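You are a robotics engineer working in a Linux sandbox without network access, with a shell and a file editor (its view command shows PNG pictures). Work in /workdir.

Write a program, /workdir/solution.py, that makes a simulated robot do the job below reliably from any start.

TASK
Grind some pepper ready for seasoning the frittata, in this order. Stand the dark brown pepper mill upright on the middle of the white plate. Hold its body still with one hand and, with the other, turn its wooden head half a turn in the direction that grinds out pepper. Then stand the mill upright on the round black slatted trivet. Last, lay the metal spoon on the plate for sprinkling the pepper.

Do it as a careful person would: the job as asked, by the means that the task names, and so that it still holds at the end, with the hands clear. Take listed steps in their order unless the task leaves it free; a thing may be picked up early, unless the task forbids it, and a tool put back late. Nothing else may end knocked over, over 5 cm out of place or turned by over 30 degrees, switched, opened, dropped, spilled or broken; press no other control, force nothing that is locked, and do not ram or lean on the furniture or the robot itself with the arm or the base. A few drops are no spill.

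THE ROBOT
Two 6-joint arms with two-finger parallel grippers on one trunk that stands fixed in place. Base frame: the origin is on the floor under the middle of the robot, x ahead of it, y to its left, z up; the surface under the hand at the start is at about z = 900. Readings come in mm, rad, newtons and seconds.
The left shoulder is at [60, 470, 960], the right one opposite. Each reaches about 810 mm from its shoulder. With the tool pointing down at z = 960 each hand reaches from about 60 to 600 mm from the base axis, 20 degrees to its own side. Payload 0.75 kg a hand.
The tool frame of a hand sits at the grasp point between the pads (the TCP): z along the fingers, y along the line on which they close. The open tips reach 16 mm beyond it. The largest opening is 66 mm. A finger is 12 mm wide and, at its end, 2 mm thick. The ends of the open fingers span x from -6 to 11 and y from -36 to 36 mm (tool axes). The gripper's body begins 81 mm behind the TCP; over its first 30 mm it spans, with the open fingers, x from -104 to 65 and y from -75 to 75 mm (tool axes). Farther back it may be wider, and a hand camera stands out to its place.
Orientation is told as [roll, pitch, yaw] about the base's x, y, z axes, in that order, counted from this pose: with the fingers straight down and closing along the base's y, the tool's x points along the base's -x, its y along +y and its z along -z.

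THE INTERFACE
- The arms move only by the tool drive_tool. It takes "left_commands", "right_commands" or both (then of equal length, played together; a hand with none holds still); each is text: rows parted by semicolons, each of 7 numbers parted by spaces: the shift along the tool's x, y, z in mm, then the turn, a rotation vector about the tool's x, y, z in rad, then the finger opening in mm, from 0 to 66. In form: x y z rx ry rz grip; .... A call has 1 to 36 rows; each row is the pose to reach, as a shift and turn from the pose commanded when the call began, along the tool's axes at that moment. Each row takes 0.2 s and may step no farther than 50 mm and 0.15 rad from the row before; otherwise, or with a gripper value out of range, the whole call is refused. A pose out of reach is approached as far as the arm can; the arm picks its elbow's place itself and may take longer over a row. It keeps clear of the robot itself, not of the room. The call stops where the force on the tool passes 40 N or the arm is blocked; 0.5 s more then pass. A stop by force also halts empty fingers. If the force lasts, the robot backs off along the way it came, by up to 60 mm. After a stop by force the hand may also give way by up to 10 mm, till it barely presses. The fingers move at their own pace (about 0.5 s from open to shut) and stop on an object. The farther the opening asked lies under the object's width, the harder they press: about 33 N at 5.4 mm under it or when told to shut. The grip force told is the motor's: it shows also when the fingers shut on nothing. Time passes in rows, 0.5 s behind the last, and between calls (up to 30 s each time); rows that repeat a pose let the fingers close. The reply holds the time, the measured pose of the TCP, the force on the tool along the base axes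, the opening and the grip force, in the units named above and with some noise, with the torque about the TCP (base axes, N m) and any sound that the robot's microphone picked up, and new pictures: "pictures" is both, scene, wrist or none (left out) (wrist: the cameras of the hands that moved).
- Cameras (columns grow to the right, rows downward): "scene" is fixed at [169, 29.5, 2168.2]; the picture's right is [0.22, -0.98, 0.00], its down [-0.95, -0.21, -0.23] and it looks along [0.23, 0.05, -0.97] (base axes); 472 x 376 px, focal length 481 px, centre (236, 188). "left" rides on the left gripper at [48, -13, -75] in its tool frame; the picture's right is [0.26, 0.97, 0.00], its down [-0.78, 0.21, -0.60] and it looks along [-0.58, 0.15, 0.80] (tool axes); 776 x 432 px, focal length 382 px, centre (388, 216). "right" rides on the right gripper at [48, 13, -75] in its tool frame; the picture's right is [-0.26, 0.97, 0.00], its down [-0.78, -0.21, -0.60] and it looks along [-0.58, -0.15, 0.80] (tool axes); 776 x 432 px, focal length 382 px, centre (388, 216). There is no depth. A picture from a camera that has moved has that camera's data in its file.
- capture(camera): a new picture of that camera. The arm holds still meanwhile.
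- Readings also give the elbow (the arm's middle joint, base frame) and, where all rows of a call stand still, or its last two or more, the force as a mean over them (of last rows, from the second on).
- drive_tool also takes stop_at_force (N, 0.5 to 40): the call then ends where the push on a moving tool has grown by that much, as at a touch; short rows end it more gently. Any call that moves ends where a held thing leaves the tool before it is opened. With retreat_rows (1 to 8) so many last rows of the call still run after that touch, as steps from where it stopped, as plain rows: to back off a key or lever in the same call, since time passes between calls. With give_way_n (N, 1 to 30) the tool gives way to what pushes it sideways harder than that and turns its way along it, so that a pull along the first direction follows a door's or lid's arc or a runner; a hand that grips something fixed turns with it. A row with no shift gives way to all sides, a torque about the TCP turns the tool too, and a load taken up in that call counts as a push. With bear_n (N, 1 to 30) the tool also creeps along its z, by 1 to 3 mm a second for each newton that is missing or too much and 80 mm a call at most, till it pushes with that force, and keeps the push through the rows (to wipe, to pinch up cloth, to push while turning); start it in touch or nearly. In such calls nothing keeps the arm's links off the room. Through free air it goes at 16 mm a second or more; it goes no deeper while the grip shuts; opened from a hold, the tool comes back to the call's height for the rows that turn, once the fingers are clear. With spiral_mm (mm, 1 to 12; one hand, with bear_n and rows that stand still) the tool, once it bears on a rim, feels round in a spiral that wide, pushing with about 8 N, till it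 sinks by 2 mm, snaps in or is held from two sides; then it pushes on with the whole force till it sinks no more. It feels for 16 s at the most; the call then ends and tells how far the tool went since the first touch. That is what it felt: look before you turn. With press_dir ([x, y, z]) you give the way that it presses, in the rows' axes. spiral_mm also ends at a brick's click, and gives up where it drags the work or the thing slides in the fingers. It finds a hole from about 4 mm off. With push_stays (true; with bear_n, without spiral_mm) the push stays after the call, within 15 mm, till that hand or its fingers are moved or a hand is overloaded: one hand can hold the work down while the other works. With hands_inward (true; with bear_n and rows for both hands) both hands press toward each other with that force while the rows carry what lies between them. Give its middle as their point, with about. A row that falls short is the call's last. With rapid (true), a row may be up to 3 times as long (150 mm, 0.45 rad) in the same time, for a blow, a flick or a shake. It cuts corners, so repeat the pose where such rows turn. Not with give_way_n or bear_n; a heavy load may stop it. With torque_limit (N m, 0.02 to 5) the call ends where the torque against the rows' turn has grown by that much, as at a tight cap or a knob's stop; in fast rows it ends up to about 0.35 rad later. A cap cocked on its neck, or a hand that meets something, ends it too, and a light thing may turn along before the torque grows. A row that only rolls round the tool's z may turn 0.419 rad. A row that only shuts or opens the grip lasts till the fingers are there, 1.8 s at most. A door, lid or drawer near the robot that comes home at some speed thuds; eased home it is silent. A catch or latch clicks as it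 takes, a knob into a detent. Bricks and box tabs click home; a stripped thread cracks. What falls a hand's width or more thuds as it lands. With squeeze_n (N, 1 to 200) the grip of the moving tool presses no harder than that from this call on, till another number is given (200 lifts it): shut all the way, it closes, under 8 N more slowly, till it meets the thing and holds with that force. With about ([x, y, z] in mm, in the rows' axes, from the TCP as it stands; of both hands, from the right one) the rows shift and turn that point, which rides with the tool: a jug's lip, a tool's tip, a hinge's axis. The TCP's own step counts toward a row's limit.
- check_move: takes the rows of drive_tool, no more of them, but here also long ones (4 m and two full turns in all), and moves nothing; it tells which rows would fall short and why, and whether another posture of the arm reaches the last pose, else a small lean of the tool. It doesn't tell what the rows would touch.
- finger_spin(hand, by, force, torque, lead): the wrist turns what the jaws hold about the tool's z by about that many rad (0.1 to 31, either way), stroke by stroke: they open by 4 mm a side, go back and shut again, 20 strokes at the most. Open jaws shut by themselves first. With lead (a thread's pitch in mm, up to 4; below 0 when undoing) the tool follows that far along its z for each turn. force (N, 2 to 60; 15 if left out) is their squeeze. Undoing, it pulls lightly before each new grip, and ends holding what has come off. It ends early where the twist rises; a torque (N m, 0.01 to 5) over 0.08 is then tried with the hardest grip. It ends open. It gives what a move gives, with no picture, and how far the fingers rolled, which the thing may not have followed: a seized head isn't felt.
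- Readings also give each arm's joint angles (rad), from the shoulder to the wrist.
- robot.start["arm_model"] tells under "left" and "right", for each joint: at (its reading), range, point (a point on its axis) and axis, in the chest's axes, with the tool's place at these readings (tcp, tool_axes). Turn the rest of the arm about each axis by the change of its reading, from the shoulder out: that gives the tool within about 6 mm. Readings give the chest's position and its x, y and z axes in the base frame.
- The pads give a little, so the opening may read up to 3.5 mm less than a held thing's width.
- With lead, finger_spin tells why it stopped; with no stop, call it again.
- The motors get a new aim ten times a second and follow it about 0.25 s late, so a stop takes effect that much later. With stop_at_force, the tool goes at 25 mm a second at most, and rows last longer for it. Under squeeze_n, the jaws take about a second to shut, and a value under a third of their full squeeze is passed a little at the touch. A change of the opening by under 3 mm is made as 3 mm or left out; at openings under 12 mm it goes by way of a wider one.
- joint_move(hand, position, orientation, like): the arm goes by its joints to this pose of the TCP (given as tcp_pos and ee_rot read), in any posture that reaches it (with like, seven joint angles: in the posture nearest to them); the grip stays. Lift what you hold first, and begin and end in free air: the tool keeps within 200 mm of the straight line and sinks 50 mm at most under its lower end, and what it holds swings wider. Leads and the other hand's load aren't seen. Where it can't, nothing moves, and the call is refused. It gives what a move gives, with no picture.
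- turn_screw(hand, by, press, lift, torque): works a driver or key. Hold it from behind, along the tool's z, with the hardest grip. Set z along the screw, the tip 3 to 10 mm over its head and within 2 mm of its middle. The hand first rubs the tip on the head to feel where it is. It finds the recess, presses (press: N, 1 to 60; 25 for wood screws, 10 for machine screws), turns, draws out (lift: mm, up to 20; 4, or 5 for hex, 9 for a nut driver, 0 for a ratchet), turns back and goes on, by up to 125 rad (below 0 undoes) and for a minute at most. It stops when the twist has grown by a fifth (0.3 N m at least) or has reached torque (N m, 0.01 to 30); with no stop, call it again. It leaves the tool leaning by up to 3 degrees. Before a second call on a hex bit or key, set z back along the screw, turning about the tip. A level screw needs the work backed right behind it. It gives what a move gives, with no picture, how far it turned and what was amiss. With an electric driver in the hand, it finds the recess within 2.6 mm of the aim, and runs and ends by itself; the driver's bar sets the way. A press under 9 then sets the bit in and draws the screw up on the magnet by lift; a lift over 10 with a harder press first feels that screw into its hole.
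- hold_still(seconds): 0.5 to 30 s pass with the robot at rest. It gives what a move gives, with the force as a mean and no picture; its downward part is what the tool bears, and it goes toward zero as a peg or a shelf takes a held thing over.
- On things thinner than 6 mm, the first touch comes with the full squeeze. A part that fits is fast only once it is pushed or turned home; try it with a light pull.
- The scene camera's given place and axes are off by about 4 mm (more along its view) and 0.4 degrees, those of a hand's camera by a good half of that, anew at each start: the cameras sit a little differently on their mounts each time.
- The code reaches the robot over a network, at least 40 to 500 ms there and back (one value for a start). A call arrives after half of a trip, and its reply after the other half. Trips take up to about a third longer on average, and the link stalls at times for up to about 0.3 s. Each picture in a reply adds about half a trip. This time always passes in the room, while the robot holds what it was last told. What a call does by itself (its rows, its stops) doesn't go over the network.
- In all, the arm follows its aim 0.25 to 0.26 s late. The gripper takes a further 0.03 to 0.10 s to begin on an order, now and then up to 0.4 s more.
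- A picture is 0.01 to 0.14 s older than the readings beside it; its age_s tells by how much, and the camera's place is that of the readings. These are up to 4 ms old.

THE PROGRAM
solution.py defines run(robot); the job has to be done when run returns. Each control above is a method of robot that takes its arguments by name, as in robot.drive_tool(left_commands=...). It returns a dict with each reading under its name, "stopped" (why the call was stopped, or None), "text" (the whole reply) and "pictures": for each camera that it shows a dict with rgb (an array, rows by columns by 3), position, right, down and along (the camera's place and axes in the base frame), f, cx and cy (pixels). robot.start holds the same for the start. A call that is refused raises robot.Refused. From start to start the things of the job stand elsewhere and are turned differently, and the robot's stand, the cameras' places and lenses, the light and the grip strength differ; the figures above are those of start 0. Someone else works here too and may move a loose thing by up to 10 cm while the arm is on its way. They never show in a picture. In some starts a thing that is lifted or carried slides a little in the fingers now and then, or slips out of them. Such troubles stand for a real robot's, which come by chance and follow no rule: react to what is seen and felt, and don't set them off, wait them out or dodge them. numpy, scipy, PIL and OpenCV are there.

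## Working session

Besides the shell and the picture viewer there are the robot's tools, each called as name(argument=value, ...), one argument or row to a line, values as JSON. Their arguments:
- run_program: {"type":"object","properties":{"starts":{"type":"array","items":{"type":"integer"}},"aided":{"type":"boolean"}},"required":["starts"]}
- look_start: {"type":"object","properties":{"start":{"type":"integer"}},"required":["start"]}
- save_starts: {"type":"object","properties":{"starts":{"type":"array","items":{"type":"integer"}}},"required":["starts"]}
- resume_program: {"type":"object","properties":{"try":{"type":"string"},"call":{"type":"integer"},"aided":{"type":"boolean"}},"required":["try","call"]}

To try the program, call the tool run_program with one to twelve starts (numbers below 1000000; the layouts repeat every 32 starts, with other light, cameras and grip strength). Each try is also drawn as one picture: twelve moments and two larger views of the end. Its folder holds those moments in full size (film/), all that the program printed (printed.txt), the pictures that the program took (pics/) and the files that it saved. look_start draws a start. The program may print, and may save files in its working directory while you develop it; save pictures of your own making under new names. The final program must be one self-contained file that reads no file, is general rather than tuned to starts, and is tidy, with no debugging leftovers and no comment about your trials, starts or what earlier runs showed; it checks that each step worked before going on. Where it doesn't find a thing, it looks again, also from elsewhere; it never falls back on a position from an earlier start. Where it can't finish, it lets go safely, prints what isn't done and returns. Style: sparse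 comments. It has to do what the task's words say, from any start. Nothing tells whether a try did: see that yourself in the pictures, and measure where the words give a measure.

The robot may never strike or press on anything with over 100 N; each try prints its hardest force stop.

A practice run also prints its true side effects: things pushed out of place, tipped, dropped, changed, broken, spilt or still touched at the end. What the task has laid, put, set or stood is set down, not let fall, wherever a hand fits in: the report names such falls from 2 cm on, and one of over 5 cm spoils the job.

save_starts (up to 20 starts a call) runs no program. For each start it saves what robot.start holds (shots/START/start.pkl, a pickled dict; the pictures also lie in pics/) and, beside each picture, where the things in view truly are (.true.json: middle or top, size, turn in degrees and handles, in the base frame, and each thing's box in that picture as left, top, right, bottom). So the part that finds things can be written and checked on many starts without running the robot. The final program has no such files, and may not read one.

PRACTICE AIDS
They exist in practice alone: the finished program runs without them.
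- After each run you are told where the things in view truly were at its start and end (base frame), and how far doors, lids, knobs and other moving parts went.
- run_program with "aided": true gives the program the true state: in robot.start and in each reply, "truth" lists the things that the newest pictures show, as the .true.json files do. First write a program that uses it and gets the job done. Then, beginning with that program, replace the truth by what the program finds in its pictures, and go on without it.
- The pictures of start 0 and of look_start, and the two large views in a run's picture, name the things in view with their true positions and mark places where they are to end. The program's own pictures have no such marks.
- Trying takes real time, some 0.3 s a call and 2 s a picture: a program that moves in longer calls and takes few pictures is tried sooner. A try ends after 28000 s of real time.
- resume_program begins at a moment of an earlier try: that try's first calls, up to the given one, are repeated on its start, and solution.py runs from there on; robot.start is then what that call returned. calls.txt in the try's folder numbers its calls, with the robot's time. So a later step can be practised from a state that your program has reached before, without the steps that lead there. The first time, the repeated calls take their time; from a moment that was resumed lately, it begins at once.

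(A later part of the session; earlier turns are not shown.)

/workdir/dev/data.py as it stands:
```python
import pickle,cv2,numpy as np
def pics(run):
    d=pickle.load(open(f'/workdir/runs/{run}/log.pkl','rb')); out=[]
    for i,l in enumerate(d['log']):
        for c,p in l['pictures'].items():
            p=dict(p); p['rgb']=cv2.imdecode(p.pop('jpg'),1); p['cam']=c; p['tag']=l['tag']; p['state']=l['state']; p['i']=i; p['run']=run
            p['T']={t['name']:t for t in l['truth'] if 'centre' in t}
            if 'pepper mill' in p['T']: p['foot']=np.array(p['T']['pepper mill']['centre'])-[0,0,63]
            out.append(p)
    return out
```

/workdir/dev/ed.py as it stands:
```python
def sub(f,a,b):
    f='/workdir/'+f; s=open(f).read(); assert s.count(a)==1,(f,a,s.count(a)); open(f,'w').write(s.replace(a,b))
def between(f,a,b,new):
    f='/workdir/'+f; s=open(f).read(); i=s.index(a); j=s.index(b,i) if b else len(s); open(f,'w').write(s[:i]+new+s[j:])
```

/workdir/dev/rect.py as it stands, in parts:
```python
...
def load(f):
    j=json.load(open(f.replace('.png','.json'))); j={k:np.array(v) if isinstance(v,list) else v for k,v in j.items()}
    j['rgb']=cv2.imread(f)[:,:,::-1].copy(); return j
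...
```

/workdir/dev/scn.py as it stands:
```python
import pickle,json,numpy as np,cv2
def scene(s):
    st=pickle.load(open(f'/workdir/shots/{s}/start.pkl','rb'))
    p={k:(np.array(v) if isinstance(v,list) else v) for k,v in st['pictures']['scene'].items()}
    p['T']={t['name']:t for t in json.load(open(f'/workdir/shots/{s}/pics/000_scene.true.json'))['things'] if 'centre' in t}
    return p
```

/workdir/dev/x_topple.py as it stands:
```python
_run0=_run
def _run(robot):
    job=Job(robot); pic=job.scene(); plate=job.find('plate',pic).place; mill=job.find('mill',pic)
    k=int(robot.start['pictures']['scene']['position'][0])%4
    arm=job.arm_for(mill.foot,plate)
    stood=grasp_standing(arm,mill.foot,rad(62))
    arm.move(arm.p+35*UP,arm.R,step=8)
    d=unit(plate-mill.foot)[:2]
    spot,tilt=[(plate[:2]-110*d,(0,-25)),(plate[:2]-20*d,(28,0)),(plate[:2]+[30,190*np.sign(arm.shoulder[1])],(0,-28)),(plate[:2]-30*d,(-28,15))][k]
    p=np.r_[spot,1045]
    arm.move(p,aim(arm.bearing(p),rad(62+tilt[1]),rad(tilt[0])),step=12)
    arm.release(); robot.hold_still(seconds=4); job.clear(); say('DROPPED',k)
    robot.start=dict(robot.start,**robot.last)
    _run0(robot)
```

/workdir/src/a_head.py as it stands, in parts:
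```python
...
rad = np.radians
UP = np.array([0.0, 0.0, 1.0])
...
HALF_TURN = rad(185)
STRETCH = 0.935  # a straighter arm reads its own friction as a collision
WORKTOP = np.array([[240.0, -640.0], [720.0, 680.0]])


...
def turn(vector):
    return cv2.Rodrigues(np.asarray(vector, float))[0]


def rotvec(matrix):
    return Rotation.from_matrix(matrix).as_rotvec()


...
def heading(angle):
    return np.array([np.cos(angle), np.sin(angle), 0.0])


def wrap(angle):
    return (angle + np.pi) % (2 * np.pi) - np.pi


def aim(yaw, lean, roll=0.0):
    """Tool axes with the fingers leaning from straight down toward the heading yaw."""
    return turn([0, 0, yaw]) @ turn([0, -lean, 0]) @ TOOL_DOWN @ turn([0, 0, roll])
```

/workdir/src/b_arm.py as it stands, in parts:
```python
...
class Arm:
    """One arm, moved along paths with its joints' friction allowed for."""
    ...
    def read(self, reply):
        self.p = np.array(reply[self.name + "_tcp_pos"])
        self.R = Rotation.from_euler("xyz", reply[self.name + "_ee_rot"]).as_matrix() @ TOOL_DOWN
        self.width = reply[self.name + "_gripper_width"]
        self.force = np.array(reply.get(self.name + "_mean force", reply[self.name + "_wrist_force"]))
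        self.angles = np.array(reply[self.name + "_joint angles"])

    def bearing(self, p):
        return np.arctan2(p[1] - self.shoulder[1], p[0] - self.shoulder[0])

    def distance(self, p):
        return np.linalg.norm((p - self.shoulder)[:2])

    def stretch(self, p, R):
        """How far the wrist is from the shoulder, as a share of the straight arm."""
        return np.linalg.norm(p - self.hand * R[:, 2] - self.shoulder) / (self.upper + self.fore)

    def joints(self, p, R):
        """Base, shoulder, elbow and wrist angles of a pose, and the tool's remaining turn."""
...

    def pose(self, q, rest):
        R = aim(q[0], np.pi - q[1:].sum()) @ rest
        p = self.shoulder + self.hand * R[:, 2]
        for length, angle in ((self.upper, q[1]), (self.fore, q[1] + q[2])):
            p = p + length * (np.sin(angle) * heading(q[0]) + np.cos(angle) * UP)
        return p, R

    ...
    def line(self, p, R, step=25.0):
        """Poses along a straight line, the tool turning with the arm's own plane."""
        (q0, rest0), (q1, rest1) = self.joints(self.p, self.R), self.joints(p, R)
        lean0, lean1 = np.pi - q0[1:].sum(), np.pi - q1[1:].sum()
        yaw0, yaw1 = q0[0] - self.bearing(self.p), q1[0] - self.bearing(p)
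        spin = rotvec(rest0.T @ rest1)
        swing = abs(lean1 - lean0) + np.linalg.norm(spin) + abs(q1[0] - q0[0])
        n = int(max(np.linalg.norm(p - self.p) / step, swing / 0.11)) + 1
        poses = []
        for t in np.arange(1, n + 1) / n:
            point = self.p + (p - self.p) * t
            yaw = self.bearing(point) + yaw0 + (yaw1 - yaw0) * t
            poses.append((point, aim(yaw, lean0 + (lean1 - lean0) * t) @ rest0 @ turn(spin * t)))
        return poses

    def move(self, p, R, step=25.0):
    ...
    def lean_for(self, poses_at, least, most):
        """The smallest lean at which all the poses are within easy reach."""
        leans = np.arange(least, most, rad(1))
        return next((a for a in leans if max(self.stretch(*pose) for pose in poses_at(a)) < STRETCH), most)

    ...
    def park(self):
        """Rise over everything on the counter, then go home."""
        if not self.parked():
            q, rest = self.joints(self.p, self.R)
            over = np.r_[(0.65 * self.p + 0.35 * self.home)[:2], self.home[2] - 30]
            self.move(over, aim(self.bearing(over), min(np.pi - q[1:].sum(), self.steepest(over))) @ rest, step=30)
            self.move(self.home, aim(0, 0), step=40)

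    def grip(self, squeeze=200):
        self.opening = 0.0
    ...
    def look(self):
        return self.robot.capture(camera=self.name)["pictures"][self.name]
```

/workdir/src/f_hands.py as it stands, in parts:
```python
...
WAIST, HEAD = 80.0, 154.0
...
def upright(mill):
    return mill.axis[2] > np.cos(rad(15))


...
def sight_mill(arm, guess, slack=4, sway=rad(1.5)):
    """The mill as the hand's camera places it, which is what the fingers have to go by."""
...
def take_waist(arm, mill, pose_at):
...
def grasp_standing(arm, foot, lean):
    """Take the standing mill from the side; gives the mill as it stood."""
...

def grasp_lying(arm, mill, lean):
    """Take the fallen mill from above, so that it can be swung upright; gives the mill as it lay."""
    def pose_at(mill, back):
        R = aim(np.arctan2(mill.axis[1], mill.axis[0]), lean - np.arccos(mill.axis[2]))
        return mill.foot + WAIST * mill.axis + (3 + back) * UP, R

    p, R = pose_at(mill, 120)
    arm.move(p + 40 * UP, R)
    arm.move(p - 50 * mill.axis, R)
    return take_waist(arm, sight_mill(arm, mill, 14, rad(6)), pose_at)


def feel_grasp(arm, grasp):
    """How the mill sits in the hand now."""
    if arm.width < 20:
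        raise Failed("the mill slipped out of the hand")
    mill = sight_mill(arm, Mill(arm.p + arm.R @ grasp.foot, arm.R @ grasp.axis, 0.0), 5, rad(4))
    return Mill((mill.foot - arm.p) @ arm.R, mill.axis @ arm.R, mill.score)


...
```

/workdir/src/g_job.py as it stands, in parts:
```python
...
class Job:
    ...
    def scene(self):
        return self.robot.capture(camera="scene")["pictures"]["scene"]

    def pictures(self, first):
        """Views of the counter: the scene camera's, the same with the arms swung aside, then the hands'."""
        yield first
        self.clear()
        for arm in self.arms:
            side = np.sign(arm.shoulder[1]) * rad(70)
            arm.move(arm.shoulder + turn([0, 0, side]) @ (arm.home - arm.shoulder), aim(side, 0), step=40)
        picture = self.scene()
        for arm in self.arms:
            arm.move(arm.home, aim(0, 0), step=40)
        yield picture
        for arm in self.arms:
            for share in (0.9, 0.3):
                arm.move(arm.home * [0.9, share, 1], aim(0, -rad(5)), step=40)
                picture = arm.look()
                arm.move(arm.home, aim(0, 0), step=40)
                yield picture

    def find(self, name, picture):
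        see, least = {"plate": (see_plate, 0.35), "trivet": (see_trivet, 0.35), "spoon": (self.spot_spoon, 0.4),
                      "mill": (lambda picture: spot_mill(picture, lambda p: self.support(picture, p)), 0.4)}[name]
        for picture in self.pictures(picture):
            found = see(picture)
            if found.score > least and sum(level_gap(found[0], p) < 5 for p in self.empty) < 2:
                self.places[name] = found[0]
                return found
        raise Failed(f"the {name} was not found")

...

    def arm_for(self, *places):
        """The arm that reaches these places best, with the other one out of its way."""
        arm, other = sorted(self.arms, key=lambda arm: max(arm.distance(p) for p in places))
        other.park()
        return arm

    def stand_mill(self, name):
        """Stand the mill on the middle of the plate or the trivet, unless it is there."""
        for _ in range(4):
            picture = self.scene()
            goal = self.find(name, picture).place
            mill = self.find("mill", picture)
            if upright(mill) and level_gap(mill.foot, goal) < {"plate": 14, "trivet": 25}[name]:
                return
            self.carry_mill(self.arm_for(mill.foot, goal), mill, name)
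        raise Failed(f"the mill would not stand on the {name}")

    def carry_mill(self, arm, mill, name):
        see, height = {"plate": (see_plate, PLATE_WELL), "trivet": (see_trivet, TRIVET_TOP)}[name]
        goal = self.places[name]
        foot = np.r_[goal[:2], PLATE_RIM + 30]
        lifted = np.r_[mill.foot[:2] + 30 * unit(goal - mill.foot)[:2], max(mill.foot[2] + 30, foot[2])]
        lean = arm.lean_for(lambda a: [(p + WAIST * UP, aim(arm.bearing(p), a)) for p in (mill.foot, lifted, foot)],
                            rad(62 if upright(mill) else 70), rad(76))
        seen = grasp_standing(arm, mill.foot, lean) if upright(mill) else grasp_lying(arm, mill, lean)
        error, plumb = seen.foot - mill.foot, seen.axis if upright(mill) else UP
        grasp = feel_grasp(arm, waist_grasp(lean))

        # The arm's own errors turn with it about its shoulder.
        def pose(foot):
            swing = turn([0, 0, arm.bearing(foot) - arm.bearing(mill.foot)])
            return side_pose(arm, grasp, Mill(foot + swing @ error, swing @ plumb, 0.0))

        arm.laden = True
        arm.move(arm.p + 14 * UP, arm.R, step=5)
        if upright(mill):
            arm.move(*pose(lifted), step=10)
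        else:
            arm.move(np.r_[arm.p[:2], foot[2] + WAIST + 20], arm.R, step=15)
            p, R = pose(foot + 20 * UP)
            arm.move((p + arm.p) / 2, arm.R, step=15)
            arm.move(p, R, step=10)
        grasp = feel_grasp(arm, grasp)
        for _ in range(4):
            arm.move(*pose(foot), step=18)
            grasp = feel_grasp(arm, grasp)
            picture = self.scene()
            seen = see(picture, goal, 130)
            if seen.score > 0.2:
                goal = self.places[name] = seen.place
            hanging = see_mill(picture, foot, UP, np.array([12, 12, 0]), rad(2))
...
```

```bash
cd /workdir && cat dev/lib.py dev/ed.py; cat > /tmp/cov.py <<'E'
import pickle,numpy as np
exec(open('/workdir/src/a_head.py').read()); exec(open('/workdir/src/b_arm.py').read())
st=pickle.load(open('/workdir/runs/017_start1/log.pkl','rb'))['start']
class R:
    start=st; Refused=Exception
    def joint_move(s,**k): return st
arms=[Arm(R(),n) for n in('left','right')]
def bend(a,p,R):
    q=a.joints(p,R)[0]; f=np.sin(q[1]+q[2])*heading(q[0])+np.cos(q[1]+q[2])*UP
    return np.arccos(f@R[:,2])
def ok(a,p,yaw,leans,tilts,S=.95):
    for l in leans:
        for t in tilts:
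            R=turn(rad(t)*heading(yaw))@aim(yaw,rad(l-90))
            if abs(wrap(yaw-a.bearing(p)))<rad(165) and a.stretch(p+20*UP,R)<S and bend(a,p+20*UP,R)<rad(122): return True
    return False
for leans,tilts in(([70],[0]),([60,70,80],[-18,0,18]),([60,70,80,86],[-25,0,25])):
  print(leans,tilts)
  for x in(280,360,440,520):
    print(x,[round(np.mean([any(ok(a,np.array([x,y,935.]),yaw,leans,tilts) for a in arms) for yaw in rad(np.arange(0,360,10))]),2) for y in(0,50,100,150,200,300,400,500)])
E
python3 /tmp/cov.py | sed 's/np.float64//g'
```

```text
import sys,glob,time; sys.path.insert(0,'/workdir/dev')
from scn import *
from data import *
exec(''.join(open(f).read() for f in sorted(glob.glob('/workdir/src/*.py'))))
np.set_printoptions(precision=1,suppress=True,linewidth=220)
def draw(p,m,col=(0,255,0),im=None):
    im=p['rgb'][...,::-1].copy() if im is None else im
    for q in project(p,mill_outline(p,m.foot,m.axis,200)[0]): cv2.circle(im,tuple(np.round(q).astype(int).tolist()),1,col,-1)
    return im
def tile(ims,cols,name,scale=1):
    ims=[cv2.resize(np.ascontiguousarray(i),None,fx=scale,fy=scale,interpolation=cv2.INTER_AREA) for i in ims]
    h,w=max(i.shape[0] for i in ims),max(i.shape[1] for i in ims)
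    ims=[np.pad(i,((0,h-i.shape[0]),(0,w-i.shape[1]),(0,0))) for i in ims]
    while len(ims)%cols: ims.append(ims[0]*0)
    cv2.imwrite(f'/workdir/view/{name}.png',np.vstack([np.hstack(ims[i:i+cols]) for i in range(0,len(ims),cols)]))
def draw_spoon(p,s,col=(0,255,0),im=None):
    im=p['rgb'][...,::-1].copy() if im is None else im
    ring=(np.r_[SPOON_SHAPE, SPOON_SHAPE[-2::-1] * [1, -1, 1]] - [0, 0, SPOON_MIDDLE])@turn([0,0,s.yaw]).T+s.place
    cv2.polylines(im,[np.round(project(p,ring)).astype(np.int32)],False,col,1)
    return im
def sub(f,a,b):
    f='/workdir/'+f; s=open(f).read(); assert s.count(a)==1,(f,a,s.count(a)); open(f,'w').write(s.replace(a,b))
def between(f,a,b,new):
    f='/workdir/'+f; s=open(f).read(); i=s.index(a); j=s.index(b,i) if b else len(s); open(f,'w').write(s[:i]+new+s[j:])
[70] [0]
280 [(0.81), (0.92), (0.92), (0.92), (0.92), (0.92), (0.92), (0.92)]
360 [(0.58), (0.58), (0.92), (0.92), (0.92), (0.92), (0.92), (0.92)]
440 [(0.17), (0.31), (0.47), (0.67), (0.92), (0.92), (0.92), (0.92)]
520 [(0.0), (0.0), (0.17), (0.31), (0.44), (0.72), (0.92), (0.92)]
[60, 70, 80] [-18, 0, 18]
280 [(1.0), (0.97), (0.92), (0.92), (0.92), (0.92), (0.92), (0.92)]
360 [(1.0), (0.92), (0.92), (0.92), (0.92), (0.92), (0.92), (0.92)]
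440 [(0.69), (0.72), (0.81), (0.92), (0.92), (0.92), (0.92), (0.92)]
520 [(0.36), (0.33), (0.5), (0.67), (0.78), (0.92), (0.92), (0.92)]
[60, 70, 80, 86] [-25, 0, 25]
280 [(1.0), (1.0), (0.94), (0.92), (0.92), (0.92), (0.92), (0.92)]
360 [(1.0), (1.0), (0.92), (0.92), (0.92), (0.92), (0.92), (0.92)]
440 [(0.97), (0.86), (0.92), (0.92), (0.92), (0.92), (0.92), (0.92)]
520 [(0.47), (0.5), (0.67), (0.81), (0.89), (0.92), (0.92), (0.92)]
```

```bash
cd /workdir && cat > /tmp/e1.py <<'E'
exec(open('/workdir/dev/ed.py').read())
sub('src/a_head.py','''STRETCH = 0.935  # a straighter arm reads its own friction as a collision
''','''STRETCH = 0.935  # a straighter arm reads its own friction as a collision
WRIST_BEND, WRIST_ROLL, REACH = rad(121), rad(165), 760.0
''')
sub('src/b_arm.py','''    def pose(self, q, rest):''','''    def strain(self, p, R):
        """What a pose takes of the arm's length, the wrist's bend and its roll; up to 1 is easy."""
        q, rest = self.joints(p, R)
        forearm = np.sin(q[1] + q[2]) * heading(q[0]) + np.cos(q[1] + q[2]) * UP
        return np.array([self.stretch(p, R) / STRETCH, np.arccos(forearm @ R[:, 2]) / WRIST_BEND,
                         abs(rotvec(rest)[2]) / WRIST_ROLL])

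    def eased(self, p, R):
        """The pose with fingers that point down leaning out as far as the arm needs."""
        while R[2, 2] < -0.8 and self.strain(p, R)[:2].max() > 1.015:
            R = turn(rad(1) * np.cross(heading(self.bearing(p)), UP)) @ R
        return p, R

    def pose(self, q, rest):''')
sub('src/b_arm.py','''            poses.append((point, aim(yaw, lean0 + (lean1 - lean0) * t) @ rest0 @ turn(spin * t)))''',
'''            poses.append(self.eased(point, aim(yaw, lean0 + (lean1 - lean0) * t) @ rest0 @ turn(spin * t)))''')
sub('src/b_arm.py','''            self.move(self.home, aim(0, 0), step=40)

''','''            self.swing(0)

    def swing(self, angle):
        """Go to the home pose, turned outward about the shoulder by this angle."""
        yaw = angle * np.sign(self.shoulder[1])
        self.move(self.shoulder + turn([0, 0, yaw]) @ (self.home - self.shoulder), aim(yaw, 0), step=40)

''')
between('src/f_hands.py','def grasp_lying','def feel_grasp','''def lying_pose(mill, lean, tilt, back):
    """The tool pose over the fallen mill's waist from which it can be swung upright to this lean."""
    R = turn(tilt * mill.axis) @ aim(np.arctan2(mill.axis[1], mill.axis[0]), lean - np.arccos(mill.axis[2]))
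    return mill.foot + WAIST * mill.axis - (4 + back) * R[:, 2], R


def plan_lying(arm, mill):
    """The least strain at which the arm can take the fallen mill, with its lean and tilt."""
    return min((max(*arm.strain(*lying_pose(mill, lean, tilt, 20)), 0.98) + 0.03 * (abs(tilt) + lean), lean, tilt)
               for lean in rad([68, 73, 78]) for tilt in rad([0, -9, 9, -18, 18]))


def grasp_lying(arm, mill, lean, tilt):
    """Take the fallen mill from above; gives the mill as it lay."""
    p, R = lying_pose(mill, lean, tilt, 120)
    arm.move(p + 40 * UP, R)
    arm.move(p - 50 * mill.axis, R)
    return take_waist(arm, sight_mill(arm, mill, 14, rad(6)), lambda mill, back: lying_pose(mill, lean, tilt, back))


''')
between('src/g_job.py','        for arm in self.arms:\n            side =','    def find(','''        for arm in self.arms:
            arm.swing(rad(70))
        picture = self.scene()
        for arm in self.arms:
            arm.swing(0)
        yield picture
        for arm in self.arms:
            yield arm.look()
            arm.swing(rad(-45))
            picture = arm.look()
            arm.swing(0)
            yield picture

''')
between('src/g_job.py','    def arm_for(','    def stand_mill(','''    def arm_for(self, mill, goal):
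        """The arm that is best placed to bring the mill to the goal, with the other one out of its way."""
        def effort(arm):
            if not upright(mill):
                return plan_lying(arm, mill)
            return arm.distance(mill.foot) > REACH, max(arm.distance(mill.foot), arm.distance(goal))

        arm, other = sorted(self.arms, key=effort)
        other.park()
        return arm

''')
sub('src/g_job.py','''            self.carry_mill(self.arm_for(mill.foot, goal), mill, name)
''','''            arm = self.arm_for(mill, goal)
            self.carry_mill(arm, mill, name if arm.distance(goal) < REACH else "plate")
''')
between('src/g_job.py','        lean = arm.lean_for(lambda a: [(p + WAIST','        error, plumb','''        if upright(mill):
            lean = arm.lean_for(lambda a: [(p + WAIST * UP, aim(arm.bearing(p), a)) for p in (mill.foot, lifted, foot)],
                                rad(62), rad(76))
            seen = grasp_standing(arm, mill.foot, lean)
        else:
            _, lean, tilt = plan_lying(arm, mill)
            seen = grasp_lying(arm, mill, lean, tilt)
''')
sub('dev/x_topple.py','job.arm_for(mill.foot,plate)','job.arm_for(mill,plate)')
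E
python3 /tmp/e1.py && ./mk.sh hook x_topple
```

```text
(no output)
```

run_program(
  starts=[1,4,10,21],
  aided=true,
)

```text
start 1: the program ran to its end; ended at 371 s after 272 calls; force stops 0; side effects: pepper mill is still touched; picture: runs/019_start1/film.png
truly, at the start (base frame, mm): pepper mill middle [592.0, 68.0, 1001.0], turned -90.0 degrees; dinner plate middle [357.0, 102.0, 912.0], turned 2.0 degrees; pepper mill head middle [592.0, 68.0, 1090.0], turned to 0.0 degrees (shut 0.0, open 360.0); trivet top [365.0, 407.0, 918.0], turned 40.0 degrees; spoon middle [418.0, -222.0, 909.0], turned -92.0 degrees; trivet middle [365.0, 407.0, 909.0], turned 40.0 degrees; salt mill head middle [630.0, -510.0, 1052.0], turned to 0.0 degrees (shut 0.0, open 360.0); oven temperature dial middle [219.0, 530.0, 796.0], turned to 0.0 degrees (shut 0.0, open 260.0); salt mill middle [630.0, -510.0, 963.0], turned -90.0 degrees; back left burner knob middle [598.0, 308.0, 917.0], turned to 0.0 degrees (shut 0.0, open 180.0)
truly, at the end (base frame, mm): pepper mill middle [351.0, 98.0, 969.0], turned -45.0 degrees; dinner plate middle [357.0, 102.0, 912.0], turned 2.0 degrees; pepper mill head middle [351.0, 98.0, 1058.0], turned to -0.0 degrees (shut 0.0, open 360.0); trivet top [365.0, 407.0, 918.0], turned 40.0 degrees; spoon middle [418.0, -222.0, 909.0], turned -92.0 degrees; pepper mill nut middle [351.0, 98.0, 1090.0], turned to 0.0 degrees (shut 0.0, open 180.0); top drawer unit drawer middle [459.0, 100.0, 769.0], slid to 0.0 (shut 0.0, open 475.0); trivet middle [365.0, 407.0, 909.0], turned 40.0 degrees; courgette slice middle [638.0, -53.0, 984.0], turned -23.0 degrees; courgette slice middle [658.0, -15.0, 984.0],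 turned 151.0 degrees; back left burner knob middle [598.0, 308.0, 917.0], turned to 0.0 degrees (shut 0.0, open 180.0); courgette slice middle [678.0, -49.0, 984.0], turned 138.0 degrees; courgette slice middle [664.0, -83.0, 984.0], turned 156.0 degrees; courgette slice middle [702.0, -7.0, 984.0], turned -57.0 degrees; second drawer unit drawer middle [459.0, 100.0, 628.0], slid to 0.0 (shut 0.0, open 475.0); front left burner knob middle [658.0, 308.0, 917.0], turned to 0.0 degrees (shut 0.0, open 180.0)
truly, parts that move: pepper mill head turns from 0 (shut) to 360 (open) degrees: 0 at the start, 0 to 0 on the way, -0 at the end; salt mill head turns from 0 (shut) to 360 (open) degrees: 0 at the start, 0 to 0 on the way, 0 at the end; oven temperature dial turns from 0 (shut) to 260 (open) degrees: 0 at the start, 0 to 0 on the way, 0 at the end; back left burner knob turns from 0 (shut) to 180 (open) degrees: 0 at the start, 0 to 0 on the way, 0 at the end; pepper mill nut turns from 0 (shut) to 180 (open) degrees: 0 at the start, 0 to 0 on the way, 0 at the end; front left burner knob turns from 0 (shut) to 180 (open) degrees: 0 at the start, 0 to 0 on the way, 0 at the end; top drawer unit drawer slides from 0 (shut) to 475 (open) mm: 0 at the start, 0 to 0 on the way, 0 at the end; back middle burner knob turns from 0 (shut) to 180 (open) degrees: 0 at the start, 0 to 0 on the way, 0 at the end
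Setback: the left arm cannot reach that far.
Setback: the left arm cannot reach that far.
Setback: the left arm cannot reach that far.
Setback: the left arm cannot reach that far.
Setback: the left arm cannot reach that far.
Setback: the left arm cannot reach that far.
Setback: the left arm cannot reach that far.
Setback: the left arm cannot reach that far.
Setback: the left arm cannot reach that far.
Setback: the left arm cannot reach that far.
Setback: the left arm cannot reach that far.
Setback: the left arm cannot reach that far.
Setback: the left arm cannot reach that far.
Setback: the left arm cannot reach that far.
Setback: the left arm cannot reach that far.
Setback: the left arm cannot reach that far.
Setback: the left arm cannot reach that far.
Setback: the left arm cannot reach that far.
Setback: the left arm cannot reach that far.
Not done: grinding pepper over the plate; standing the mill on the trivet; laying the spoon on the plate; checking that the mill still stands on the trivet; taking the hands away.

start 4: the program ran to its end; ended at 307 s after 179 calls; force stops 0; side effects: none; picture: runs/019_start4/film.png
truly, at the start (base frame, mm): pepper mill middle [592.0, 168.0, 1001.0], turned -90.0 degrees; dinner plate middle [385.0, 150.0, 912.0], turned -90.0 degrees; pepper mill head middle [592.0, 168.0, 1090.0], turned to 0.0 degrees (shut 0.0, open 360.0); trivet top [423.0, 491.0, 918.0], turned 17.0 degrees; spoon middle [326.0, -164.0, 909.0], turned -150.0 degrees; trivet middle [423.0, 491.0, 909.0], turned 17.0 degrees; salt mill nut middle [630.0, -410.0, 1084.0], turned to 0.0 degrees (shut 0.0, open 180.0); salt mill head middle [630.0, -410.0, 1052.0], turned to 0.0 degrees (shut 0.0, open 360.0); back left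 burner knob middle [598.0, 408.0, 917.0], turned to 0.0 degrees (shut 0.0, open 180.0); salt mill middle [630.0, -410.0, 963.0], turned -90.0 degrees; oven temperature dial middle [219.0, 630.0, 796.0], turned to 0.0 degrees (shut 0.0, open 260.0); front left burner knob middle [658.0, 408.0, 917.0], turned to 0.0 degrees (shut 0.0, open 180.0)
truly, at the end (base frame, mm): pepper mill middle [426.0, 487.0, 981.0], turned -37.0 degrees; dinner plate middle [385.0, 151.0, 912.0], turned -90.0 degrees; pepper mill head middle [426.0, 487.0, 1070.0], turned to 183.3 degrees (shut 0.0, open 360.0); trivet top [423.0, 491.0, 918.0], turned 17.0 degrees; spoon middle [371.0, 146.0, 921.0], turned -133.0 degrees; pepper mill nut middle [426.0, 487.0, 1102.0], turned to 0.0 degrees (shut 0.0, open 180.0); trivet middle [423.0, 491.0, 909.0], turned 17.0 degrees; salt mill nut middle [630.0, -410.0, 1084.0], turned to 0.0 degrees (shut 0.0, open 180.0); salt mill head middle [630.0, -410.0, 1052.0], turned to 0.0 degrees (shut 0.0, open 360.0); back left burner knob middle [598.0, 408.0, 917.0], turned to 0.0 degrees (shut 0.0, open 180.0); salt mill middle [630.0, -410.0, 963.0], turned -90.0 degrees; oven temperature dial middle [219.0, 630.0, 796.0], turned to 0.0 degrees (shut 0.0, open 260.0)
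truly, parts that move: pepper mill head turns from 0 (shut) to 360 (open) degrees: 0 at the start, -0.1 to 183.3 on the way, 183.3 at the end; salt mill nut turns from 0 (shut) to 180 (open) degrees: 0 at the start, 0 to 0 on the way, 0 at the end; salt mill head turns from 0 (shut) to 360 (open) degrees: 0 at the start, 0 to 0 on the way, 0 at the end; back left burner knob turns from 0 (shut) to 180 (open) degrees: 0 at the start, 0 to 0 on the way, 0 at the end; oven temperature dial turns from 0 (shut) to 260 (open) degrees: 0 at the start, 0 to 0 on the way, 0 at the end; front left burner knob turns from 0 (shut) to 180 (open) degrees: 0 at the start, 0 to 0 on the way, 0 at the end; top drawer unit drawer slides from 0 (shut) to 475 (open) mm: 0 at the start, 0 to 0 on the way, 0 at the end; back middle burner knob turns from 0 (shut) to 180 (open) degrees: 0 at the start, 0 to 0 on the way, 0 at the end
Done.

start 10: the program ran to its end; ended at 340 s after 181 calls; force stops 0; side effects: none; picture: runs/019_start10/film.png
truly, at the start (base frame, mm): pepper mill middle [592.0, 68.0, 1001.0], turned -90.0 degrees; dinner plate middle [385.0, 50.0, 912.0], turned -90.0 degrees; pepper mill head middle [592.0, 68.0, 1090.0], turned to 0.0 degrees (shut 0.0, open 360.0); trivet top [341.0, 319.0, 918.0], turned 0.0 degrees; spoon middle [374.0, -217.0, 909.0], turned -136.0 degrees; trivet middle [341.0, 319.0, 909.0], turned 0.0 degrees; salt mill nut middle [630.0, -510.0, 1084.0], turned to 0.0 degrees (shut 0.0, open 180.0); salt mill head middle [630.0, -510.0, 1052.0], turned to 0.0 degrees (shut 0.0, open 360.0); oven temperature dial middle [219.0, 530.0, 796.0], turned to 0.0 degrees (shut 0.0, open 260.0); salt mill middle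 [630.0, -510.0, 963.0], turned -90.0 degrees; back left burner knob middle [598.0, 308.0, 917.0], turned to 0.0 degrees (shut 0.0, open 180.0)
truly, at the end (base frame, mm): pepper mill middle [339.0, 320.0, 981.0], turned -21.0 degrees; dinner plate middle [385.0, 50.0, 912.0], turned -90.0 degrees; pepper mill head middle [339.0, 320.0, 1070.0], turned to 174.2 degrees (shut 0.0, open 360.0); trivet top [341.0, 319.0, 918.0], turned 0.0 degrees; spoon middle [375.0, 48.0, 922.0], turned -133.0 degrees; pepper mill nut middle [339.0, 320.0, 1102.0], turned to 0.0 degrees (shut 0.0, open 180.0); trivet middle [341.0, 319.0, 909.0], turned 0.0 degrees; salt mill nut middle [630.0, -510.0, 1084.0], turned to 0.0 degrees (shut 0.0, open 180.0); salt mill head middle [630.0, -510.0, 1052.0], turned to 0.0 degrees (shut 0.0, open 360.0); oven temperature dial middle [219.0, 530.0, 796.0], turned to 0.0 degrees (shut 0.0, open 260.0); salt mill middle [630.0, -510.0, 963.0], turned -90.0 degrees; back left burner knob middle [598.0, 308.0, 917.0], turned to 0.0 degrees (shut 0.0, open 180.0)
truly, parts that move: pepper mill head turns from 0 (shut) to 360 (open) degrees: 0 at the start, -9.3 to 174.2 on the way, 174.2 at the end; salt mill nut turns from 0 (shut) to 180 (open) degrees: 0 at the start, 0 to 0 on the way, 0 at the end; salt mill head turns from 0 (shut) to 360 (open) degrees: 0 at the start, 0 to 0 on the way, 0 at the end; oven temperature dial turns from 0 (shut) to 260 (open) degrees: 0 at the start, 0 to 0 on the way, 0 at the end; back left burner knob turns from 0 (shut) to 180 (open) degrees: 0 at the start, 0 to 0 on the way, 0 at the end; front left burner knob turns from 0 (shut) to 180 (open) degrees: 0 at the start, 0 to 0 on the way, 0 at the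 end; top drawer unit drawer slides from 0 (shut) to 475 (open) mm: 0 at the start, 0 to 0 on the way, 0 at the end; back middle burner knob turns from 0 (shut) to 180 (open) degrees: 0 at the start, 0 to 0 on the way, 0 at the end
Done.

start 21: the program ran to its end; ended at 308 s after 185 calls; force stops 0; side effects: none; picture: runs/019_start21/film.png
truly, at the start (base frame, mm): pepper mill middle [592.0, 68.0, 1001.0], turned -90.0 degrees; dinner plate middle [385.0, 50.0, 912.0], turned -90.0 degrees; pepper mill head middle [592.0, 68.0, 1090.0], turned to 0.0 degrees (shut 0.0, open 360.0); trivet top [384.0, 380.0, 918.0], turned 82.0 degrees; spoon middle [441.0, -247.0, 909.0], turned 50.0 degrees; trivet middle [384.0, 380.0, 909.0], turned 82.0 degrees; salt mill head middle [630.0, -510.0, 1052.0], turned to 0.0 degrees (shut 0.0, open 360.0); oven temperature dial middle [219.0, 530.0, 796.0], turned to 0.0 degrees (shut 0.0, open 260.0); salt mill middle [630.0, -510.0, 963.0], turned -90.0 degrees; back left burner knob middle [598.0, 308.0, 917.0], turned to 0.0 degrees (shut 0.0, open 180.0)
truly, at the end (base frame, mm): pepper mill middle [383.0, 376.0, 981.0], turned 62.0 degrees; dinner plate middle [385.0, 51.0, 912.0], turned -91.0 degrees; pepper mill head middle [383.0, 376.0, 1070.0], turned to 184.2 degrees (shut 0.0, open 360.0); trivet top [384.0, 380.0, 918.0], turned 82.0 degrees; spoon middle [387.0, 37.0, 921.0], turned 57.0 degrees; pepper mill nut middle [383.0, 376.0, 1102.0], turned to 0.0 degrees (shut 0.0, open 180.0); trivet middle [384.0, 380.0, 909.0], turned 82.0 degrees; salt mill nut middle [630.0, -510.0, 1084.0], turned to 0.0 degrees (shut 0.0, open 180.0); salt mill head middle [630.0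, -510.0, 1052.0], turned to 0.0 degrees (shut 0.0, open 360.0); oven temperature dial middle [219.0, 530.0, 796.0], turned to 0.0 degrees (shut 0.0, open 260.0); salt mill middle [630.0, -510.0, 963.0], turned -90.0 degrees; back left burner knob middle [598.0, 308.0, 917.0], turned to 0.0 degrees (shut 0.0, open 180.0)
truly, parts that move: pepper mill head turns from 0 (shut) to 360 (open) degrees: 0 at the start, 0 to 184.2 on the way, 184.2 at the end; salt mill head turns from 0 (shut) to 360 (open) degrees: 0 at the start, 0 to 0 on the way, 0 at the end; oven temperature dial turns from 0 (shut) to 260 (open) degrees: 0 at the start, 0 to 0 on the way, 0 at the end; back left burner knob turns from 0 (shut) to 180 (open) degrees: 0 at the start, 0 to 0 on the way, 0 at the end; pepper mill nut turns from 0 (shut) to 180 (open) degrees: 0 at the start, 0 to 0 on the way, 0 at the end; front left burner knob turns from 0 (shut) to 180 (open) degrees: 0 at the start, 0 to 0 on the way, 0 at the end; top drawer unit drawer slides from 0 (shut) to 475 (open) mm: 0 at the start, 0 to 0 on the way, 0 at the end; back middle burner knob turns from 0 (shut) to 180 (open) degrees: 0 at the start, 0 to 0 on the way, 0 at the end
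Done.
```

```bash
cd /workdir && python3 dev/summ.py 019 | cut -c1-200; grep -n "DROPPED" -A32 runs/019_start1/trace.txt | grep -v "see_mill scene" | cut -c1-200; python3 - <<'E'
import pickle,numpy as np,re
d=pickle.load(open('runs/019_start1/log.pkl','rb'))
T=open('runs/019_start1/trace.txt').read()
i0=int(re.search(r'\[(\d+)\] FAILED',T).group(1))
for i in range(i0-16,i0+3):
    s=d['log'][i]['state']; print(i,d['log'][i]['call'],s['left_joint angles'],s['left_tcp_pos'],s['left_ee_rot'])
E
```

```text
   1 F 35@40 tw  mill 0.57 spoon 0.00 err 10@12 w  stilt 0 notes 92 | 87:the left arm cannot reach that far ; 95:the left arm cannot reach that far ; 110:the left arm cannot reach that far ; 119:the l
   4 off  4.. 6 yaw  0 tilt 1/5 F 29@70 tw 61/62/62 mill 0.47 spoon 0.78 err 8@34 w 6.2 stilt 92 notes 0 | 
  10 off  4.. 8 yaw  0 tilt 2/95 F 30@163 tw 61/61/63 mill 0.53 spoon 0.79 err 12@121 w 4.7 stilt 16 notes 1 | 
  21 off  2.. 4 yaw  0 tilt 1/93 F 31@35 tw 61/61/62 mill 0.48 spoon 0.71 err 11@14 w 5.5 stilt 6 notes 1 | 
25:[19] DROPPED 0
26-[22]    TRUE pepper mill [424.0, 71.0, 943.0] tilt 82 yaw -88.0
27-[22]    TRUE pepper mill head [498.0, 22.0, 955.0] now -0.0
28-[22] see_plate 0.80 [344.8 103.9 924. ] 0
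35-[23] move left [ 469.8   82.7 1083.9] err [-0.1 -0.8 -4. ] [-20.2 -21.5   0.2] lean 20 st 1.10 w 65.9 F [-7.  5. -0.]
36-[24] move left [ 427.9  109.8 1041.1] err [-0.4 -0.6  1.5] [-6.5 -6.9  0.3] lean 20 st 0.99 w 65.9 F [-21.  16. -10.]
37-[25]    TRUE pepper mill nut [524.0, 4.0, 959.0] now 0.0
38-[25] see_mill wrist 0.71 foot [371.5 103.8 925.1] d [ 5.2 -1.1  2.4] axis [ 47.6 -30.7]
39-[26] move left [450.7  74.  993.6] err [ 0.3  1.1 -3.2] [-6.3 -6.2  0.4] lean 18 st 0.99 w 65.9 F [ 3. -2.  7.]
40-[27] see_mill wrist 0.70 foot [371.3 103.9 928.7] d [-0.2  0.1  3.6] axis [ 47.5 -30.8]
41-[28] move left [450.7  73.7 996.7] err [-0.3 -0.   3. ] [-6.9 -7.2 -0.1] lean 18 st 1.00 w 65.9 F [-1.  1. -9.]
42-[29] see_mill wrist 0.67 foot [371.3 104.  928.2] d [ 0.   0.1 -0.5] axis [ 47.5 -30.9]
43-[30] move left [450.7  73.7 996.2] err [1.3 1.3 4.7] [-7.1 -7.3 -0.1] lean 18 st 1.00 w 65.9 F [ 19. -16.   6.]
44-[31] see_mill wrist 0.68 foot [371.3 104.1 928.2] d [-0.   0.1  0. ] axis [ 47.5 -30.9]
45-[32] move left [438.5  61.9 944.1] err [1.7 1.1 2. ] [-2.2 -2.   0.1] lean 18 st 0.96 w 65.9 F [-21.  19.  -3.]
46-[33]    TRUE pepper mill [424.0, 71.0, 943.0] tilt 82 yaw -89.0
47-[33] see_mill wrist 0.72 foot [372.8 103.9 931.1] d [ 1.5 -0.2  2.9] axis [ 47.4 -31. ]
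48-[34] move left [439.9  61.4 946.5] err [-0.5 -1.  -0.7] [-3.4 -3.5 -0. ] lean 18 st 0.97 w 65.9 F [ 24. -19.   4.]
49-[35]    TRUE pepper mill [425.0, 70.0, 943.0] tilt 82 yaw -91.0
50-[35]    TRUE pepper mill head [498.0, 21.0, 955.0] now -0.0
51-[35] see_mill wrist 0.72 foot [373.4 104.  931. ] d [ 0.6  0.1 -0.1] axis [ 47.2 -31.4]
52-[36] move left [440.2  61.1 946.2] err [ 0.1  0.4 -0.4] [-3.6 -3.6  0.4] lean 18 st 0.97 w 65.8 F [-19.  15.  -3.]
53-[37] see_mill wrist 0.70 foot [373.1 104.5 931.7] d [-0.3  0.4  0.6] axis [ 47.2 -31.5]
54-[38] grip left () w 38.4 [441.3  61.6 944.3]
55-[40]    TRUE pepper mill [425.0, 70.0, 943.0] tilt 82 yaw -90.0
56-[40]    TRUE pepper mill head [498.0, 20.0, 955.0] now -0.0
57-[40] see_mill wrist 0.65 foot [373.5 103.7 931.3] d [-2.5 -0.4  4.7] axis [ 47.2 -31.5]
71 drive_tool [0.883, 0.096, 0.0, 2.375, 3.061, 0.784, -3.067] [351.6, 98.0, 994.7] [-0.22, -1.452, -0.718]
72 drive_tool [0.883, 0.11, 0.0, 2.377, 3.065, 0.805, -3.068] [351.9, 97.8, 991.6] [-0.235, -1.456, -0.7]
73 drive_tool [0.883, 0.112, 0.0, 2.377, 3.065, 0.812, -3.068] [351.8, 97.7, 991.6] [-0.243, -1.459, -0.695]
74 drive_tool [0.883, 0.119, 0.0, 2.379, 3.065, 0.829, -3.068] [352.0, 97.3, 991.6] [-0.271, -1.47, -0.667]
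75 drive_tool [0.883, 0.115, 0.0, 2.379, 3.065, 0.82, -3.07] [351.6, 97.4, 991.4] [-0.244, -1.464, -0.693]
76 drive_tool [0.883, 0.115, 0.0, 2.379, 3.065, 0.81, -3.07] [351.7, 97.6, 988.9] [-0.218, -1.454, -0.721]
77 drive_tool [0.864, -0.054, 0.0, 2.531, 3.037, 0.784, -3.046] [325.1, 136.3, 1002.0] [-0.239, -1.444, -0.7]
78 drive_tool [0.852, -0.26, 0.0, 2.665, 3.002, 0.705, -3.021] [296.0, 173.3, 1016.6] [-0.203, -1.437, -0.738]
79 drive_tool [0.883, -0.518, 0.0, 2.536, 2.087, 0.061, -2.075] [277.4, 188.2, 1039.2] [-0.085, -1.152, -0.848]
80 joint_move [0.885, -0.518, 0.0, 2.536, 2.103, 0.061, -2.096] [277.6, 187.9, 1040.0] [-0.073, -1.155, -0.862]
81 drive_tool [0.894, -0.518, 0.0, 2.536, 2.122, 0.051, -2.107] [276.4, 187.2, 1039.3] [-0.08, -1.152, -0.853]
82 joint_move [0.895, -0.518, 0.0, 2.534, 2.142, 0.051, -2.126] [276.1, 186.8, 1039.8] [-0.082, -1.152, -0.852]
83 drive_tool [0.899, -0.518, 0.0, 2.534, 2.157, 0.047, -2.14] [275.7, 186.4, 1039.9] [-0.081, -1.152, -0.853]
84 joint_move [0.902, -0.518, 0.0, 2.532, 2.171, 0.045, -2.154] [275.2, 185.8, 1040.3] [-0.082, -1.152, -0.852]
85 drive_tool [0.902, -0.518, 0.0, 2.532, 2.173, 0.045, -2.154] [275.3, 185.7, 1040.7] [-0.082, -1.154, -0.852]
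86 joint_move [0.906, -0.52, 0.0, 2.531, 2.185, 0.04, -2.164] [274.7, 185.3, 1040.8] [-0.082, -1.152, -0.853]
87 drive_tool [0.916, -0.55, 0.0, 2.539, 2.164, 0.023, -2.142] [271.1, 189.0, 1046.1] [-0.075, -1.164, -0.855]
88 joint_move [0.916, -0.552, 0.0, 2.541, 2.121, 0.021, -2.101] [270.6, 189.1, 1046.0] [-0.063, -1.164, -0.869]
89 drive_tool [0.916, -0.559, 0.0, 2.539, 2.119, 0.021, -2.096] [270.2, 189.5, 1048.4] [-0.075, -1.172, -0.855]
```

```bash
cd /workdir && awk -F'[][]' '$2>=41 && $2<=112' runs/019_start1/trace.txt | grep -v "see_mill scene\|TRUE" | sed 's/hand out of reach, approached as far as the arm can//' | cut -c1-170; python3 - <<'E'
import pickle,numpy as np,re
d=pickle.load(open('runs/019_start1/log.pkl','rb'))
for i in list(range(41,71,2))+list(range(90,125,4))+[270]:
    s=d['log'][i]['state']; print(i,d['log'][i]['call'][:5],s['left_joint angles'],s['left_tcp_pos'])
E
```

```text
[41] move left [441.4  61.5 958.2] err [ 0.2  1.8 -6. ] [-0.7 -1.   0.1] lean 19 st 0.95 w 38.4 F [ 25. -21.   1.]
[42] move left [ 441.6   63.3 1054. ] err [3.6 1.4 2.9] [-8.8 -9.   0.1] lean 19 st 1.01 w 38.4 F [ 2. -2. -9.]
[43] move left [ 398.4   85.5 1060.4] err [-0.9 -0.7 -1. ] [ 0.2 -0.3 -0. ] lean 25 st 0.88 w 38.4 F [ 19. -16.   6.]
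[44] NOTE left  row 13 (row 13: the arm can't take that pose from this posture; short by 3.0 mm and 0.052 rad)
[46] NOTE left  row 1 (row 1: the arm can't take that pose from this posture; short by 7.0 mm and 0.07 rad)
[48] move left [ 351.6  106.2 1063.9] err [ 2.2  0.4 -3.1] [-0.5  1.7 -0.7] lean 83 st 0.49 w 38.4 F [-0. -1.  6.]
[49] see_mill wrist 0.66 foot [349.8 104.3 980.7] d [-1.5  1.5  0.8] axis [ 2.4 -0.2]
[49] feel_grasp waist [-0.  -2.1  1.6] lean 83.6 side 1.0
[50] NOTE left  row 1 (row 1: joint 4, 6 at its end (1 is at the shoulder); short by 20.0 mm and 0.035 rad)
[52] NOTE left  row 1 (row 1: joint 4, 6 at its end (1 is at the shoulder); short by 10.0 mm and 0.035 rad)
[54] NOTE left  row 1 (row 1: joint 4, 6 at its end (1 is at the shoulder); short by 11.0 mm and 0.035 rad)
[56] NOTE left  row 1 (row 1: joint 4, 6 at its end (1 is at the shoulder); short by 10.0 mm and 0.035 rad)
[57] move left [ 352.2  105.8 1043.2] err [-0.9 -0.8  7. ] [-1.2  1.6 -1.3] lean 84 st 0.48 w 38.4 F [-1.  4. -6.]
[58] see_mill wrist 0.65 foot [347.9 101.1 969.7] d [-0.4  0.2 -0.5] axis [1.7 1. ]
[58] feel_grasp waist [ 0.5 -2.4  1.5] lean 83.7 side 0.9
[59] see_plate 0.75 [345.6 103.4 924. ] 0
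[60] NOTE left  row 5 (row 5: joint 4, 6 at its end (1 is at the shoulder); short by 8.0 mm and 0.035 rad)
[62] NOTE left  row 2 (row 2: joint 4, 6 at its end (1 is at the shoulder); short by 6.0 mm and 0.052 rad)
[64] NOTE left  row 1 (row 1: joint 4, 6 at its end (1 is at the shoulder); short by 9.0 mm and 0.052 rad)
[66] NOTE left  row 1 (row 1: joint 4, 6 at its end (1 is at the shoulder); short by 9.0 mm and 0.052 rad)
[67] move left [ 356.7  100.2 1009.6] err [-4.1 -2.3  3.8] [-1.2  2.1 -2.3] lean 84 st 0.47 w 38.4 F [-4.  3. -6.]
[76] lower left True [351.6  97.4 991.4] F [-1.  0.  1.] z [1013.4, 1008.7, 1005.6, 1001.4, 997.9, 994.7, 991.6, 991.6, 991.6, 991.4]
[78] move left [ 323.6  134.9 1004.8] err [ 1.5  1.4 -2.8] [0.3 0.5 0. ] lean 83 st 0.39 w 65.9 F [  8. -10. -10.]
[79] move left [ 296.9  173.4 1018.2] err [-0.9 -0.1 -1.6] [ 0.5  0.1 -0.1] lean 83 st 0.33 w 65.9 F [  8. -11.  -6.]
[80] NOTE left  row 4 (row 4: the arm can't take that pose from this posture; short by 3.0 mm and 0.035 rad)
[82] NOTE left  row 1 (row 1: the arm can't take that pose from this posture; short by 15.0 mm and 0.07 rad)
[84] NOTE left  row 1 (row 1: the arm can't take that pose from this posture; short by 15.0 mm and 0.07 rad)
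[86] NOTE left  row 1 (row 1: the arm can't take that pose from this posture; short by 14.0 mm and 0.07 rad)
[87] FAILED the left arm cannot reach that far
[88] NOTE left  row 1 (row 1: the arm can't take that pose from this posture; short by 4.0 mm and 0.0 rad)
[90] NOTE left  row 1 (row 1: the arm can't take that pose from this posture; short by 11.0 mm and 0.017 rad)
[92] NOTE left  row 1 (row 1: the arm can't take that pose from this posture; short by 11.0 mm and 0.017 rad)
[94] NOTE left  row 1 (row 1: the arm can't take that pose from this posture; short by 11.0 mm and 0.0 rad)
[95] FAILED the left arm cannot reach that far
[96] NOTE left  row 1 (row 1: the arm can't take that pose from this posture; short by 10.0 mm and 0.0 rad)
[98] NOTE left  row 1 (row 1: the arm can't take that pose from this posture; short by 10.0 mm and 0.0 rad)
[100] move left [ 241.1  223.  1075.8] err [-0.8 -0.3  0.4] [ 0.9 -1.8 -0.2] lean 68 st 0.38 w 65.9 F [  7. -10.   2.]
[101] move left [ 214.6  257.8 1100.5] err [-3.9 -2.3  5. ] [-0.1 -0.6 -0.2] lean 50 st 0.48 w 65.9 F [ 3. -2. -8.]
[102] move left [ 240.2  330.6 1160. ] err [0.3 0.7 3.8] [-0.5 -0.3  0.1] lean 36 st 0.62 w 65.9 F [ -5.   4. -11.]
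[103] NOTE left  row 6 (row 6: joint 4, 6 at its end (1 is at the shoulder); short by 11.0 mm and 0.052 rad)
[105] NOTE left  row 3 (row 3: joint 4, 6 at its end (1 is at the shoulder); short by 12.0 mm and 0.052 rad)
[107] NOTE left  row 3 (row 3: joint 4, 6 at its end (1 is at the shoulder); short by 13.0 mm and 0.052 rad)
[109] NOTE left  row 3 (row 3: joint 4, 5, 6 at its end (1 is at the shoulder); short by 11.0 mm and 0.052 rad)
[110] FAILED the left arm cannot reach that far
[111] see_plate 0.87 [345.4 103.9 924. ] 0
[112] NOTE left  row 6 (row 6: joint 4, 6 at its end (1 is at the shoulder); short by 11.0 mm and 0.052 rad)
41 drive [0.693, 0.55, 0.0, 0.843, 0.339, 1.473, 0.023] [445.2, 64.7, 1056.9]
43 drive [0.852, -0.122, 0.0, 2.117, 1.737, 0.082, -1.744] [362.6, 99.1, 1061.5]
45 drive [0.853, -0.122, 0.0, 2.121, 1.892, 0.08, -1.899] [363.7, 99.3, 1062.9]
47 drive [0.874, -0.108, 0.0, 2.306, 3.063, 0.487, -3.065] [353.8, 106.6, 1060.8]
49 drive [0.874, -0.108, 0.0, 2.307, 3.065, 0.487, -3.065] [353.7, 106.8, 1060.0]
51 drive [0.878, -0.082, 0.0, 2.327, 3.053, 0.548, -3.054] [351.6, 104.9, 1051.8]
53 drive [0.88, -0.079, 0.0, 2.33, 3.063, 0.567, -3.065] [351.4, 105.0, 1051.6]
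55 drive [0.88, -0.075, 0.0, 2.334, 3.067, 0.583, -3.067] [351.3, 104.7, 1051.9]
57 captu [0.88, -0.075, 0.0, 2.334, 3.068, 0.576, -3.068] [351.3, 105.0, 1050.2]
59 drive [0.88, 0.014, 0.0, 2.354, 3.063, 0.689, -3.063] [352.6, 100.4, 1022.5]
61 drive [0.88, 0.037, 0.0, 2.356, 3.051, 0.707, -3.054] [352.3, 98.5, 1014.6]
63 drive [0.88, 0.04, 0.0, 2.356, 3.051, 0.717, -3.058] [352.5, 98.0, 1015.0]
65 drive [0.88, 0.042, 0.0, 2.356, 3.061, 0.721, -3.061] [353.6, 98.3, 1015.2]
67 drive [0.88, 0.054, 0.0, 2.361, 3.056, 0.728, -3.061] [352.6, 98.3, 1008.7]
69 drive [0.883, 0.075, 0.0, 2.368, 3.061, 0.756, -3.065] [351.9, 98.0, 1001.4]
90 joint [0.922, -0.56, 0.0, 2.539, 2.129, 0.017, -2.103] [269.3, 189.3, 1048.5]
94 joint [0.932, -0.567, 0.0, 2.539, 2.121, 0.012, -2.094] [266.7, 187.9, 1051.3]
98 joint [0.942, -0.578, 0.0, 2.538, 2.096, 0.009, -2.066] [264.0, 187.2, 1054.9]
102 drive [0.49, -0.651, 0.0, 1.805, 3.063, -1.585, -3.063] [260.0, 381.0, 1173.2]
106 drive [0.339, -0.538, 0.0, 1.684, 3.061, -1.749, -3.061] [272.4, 412.0, 1178.3]
110 captu [0.278, -0.483, 0.0, 1.628, 3.058, -1.813, -3.053] [278.3, 424.5, 1181.8]
114 joint [0.869, -0.393, 0.0, 1.761, 3.06, -1.457, -3.058] [263.8, 254.4, 1131.3]
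118 joint [0.958, -0.346, 0.0, 1.763, 3.054, -1.363, -3.053] [258.3, 216.7, 1122.7]
122 drive [0.384, -0.471, 0.0, 1.63, 3.06, -1.81, -3.056] [275.5, 399.9, 1178.2]
270 drive [0.365, -0.449, 0.0, 1.604, 3.06, -1.831, -3.06] [279.7, 403.3, 1180.3]
```

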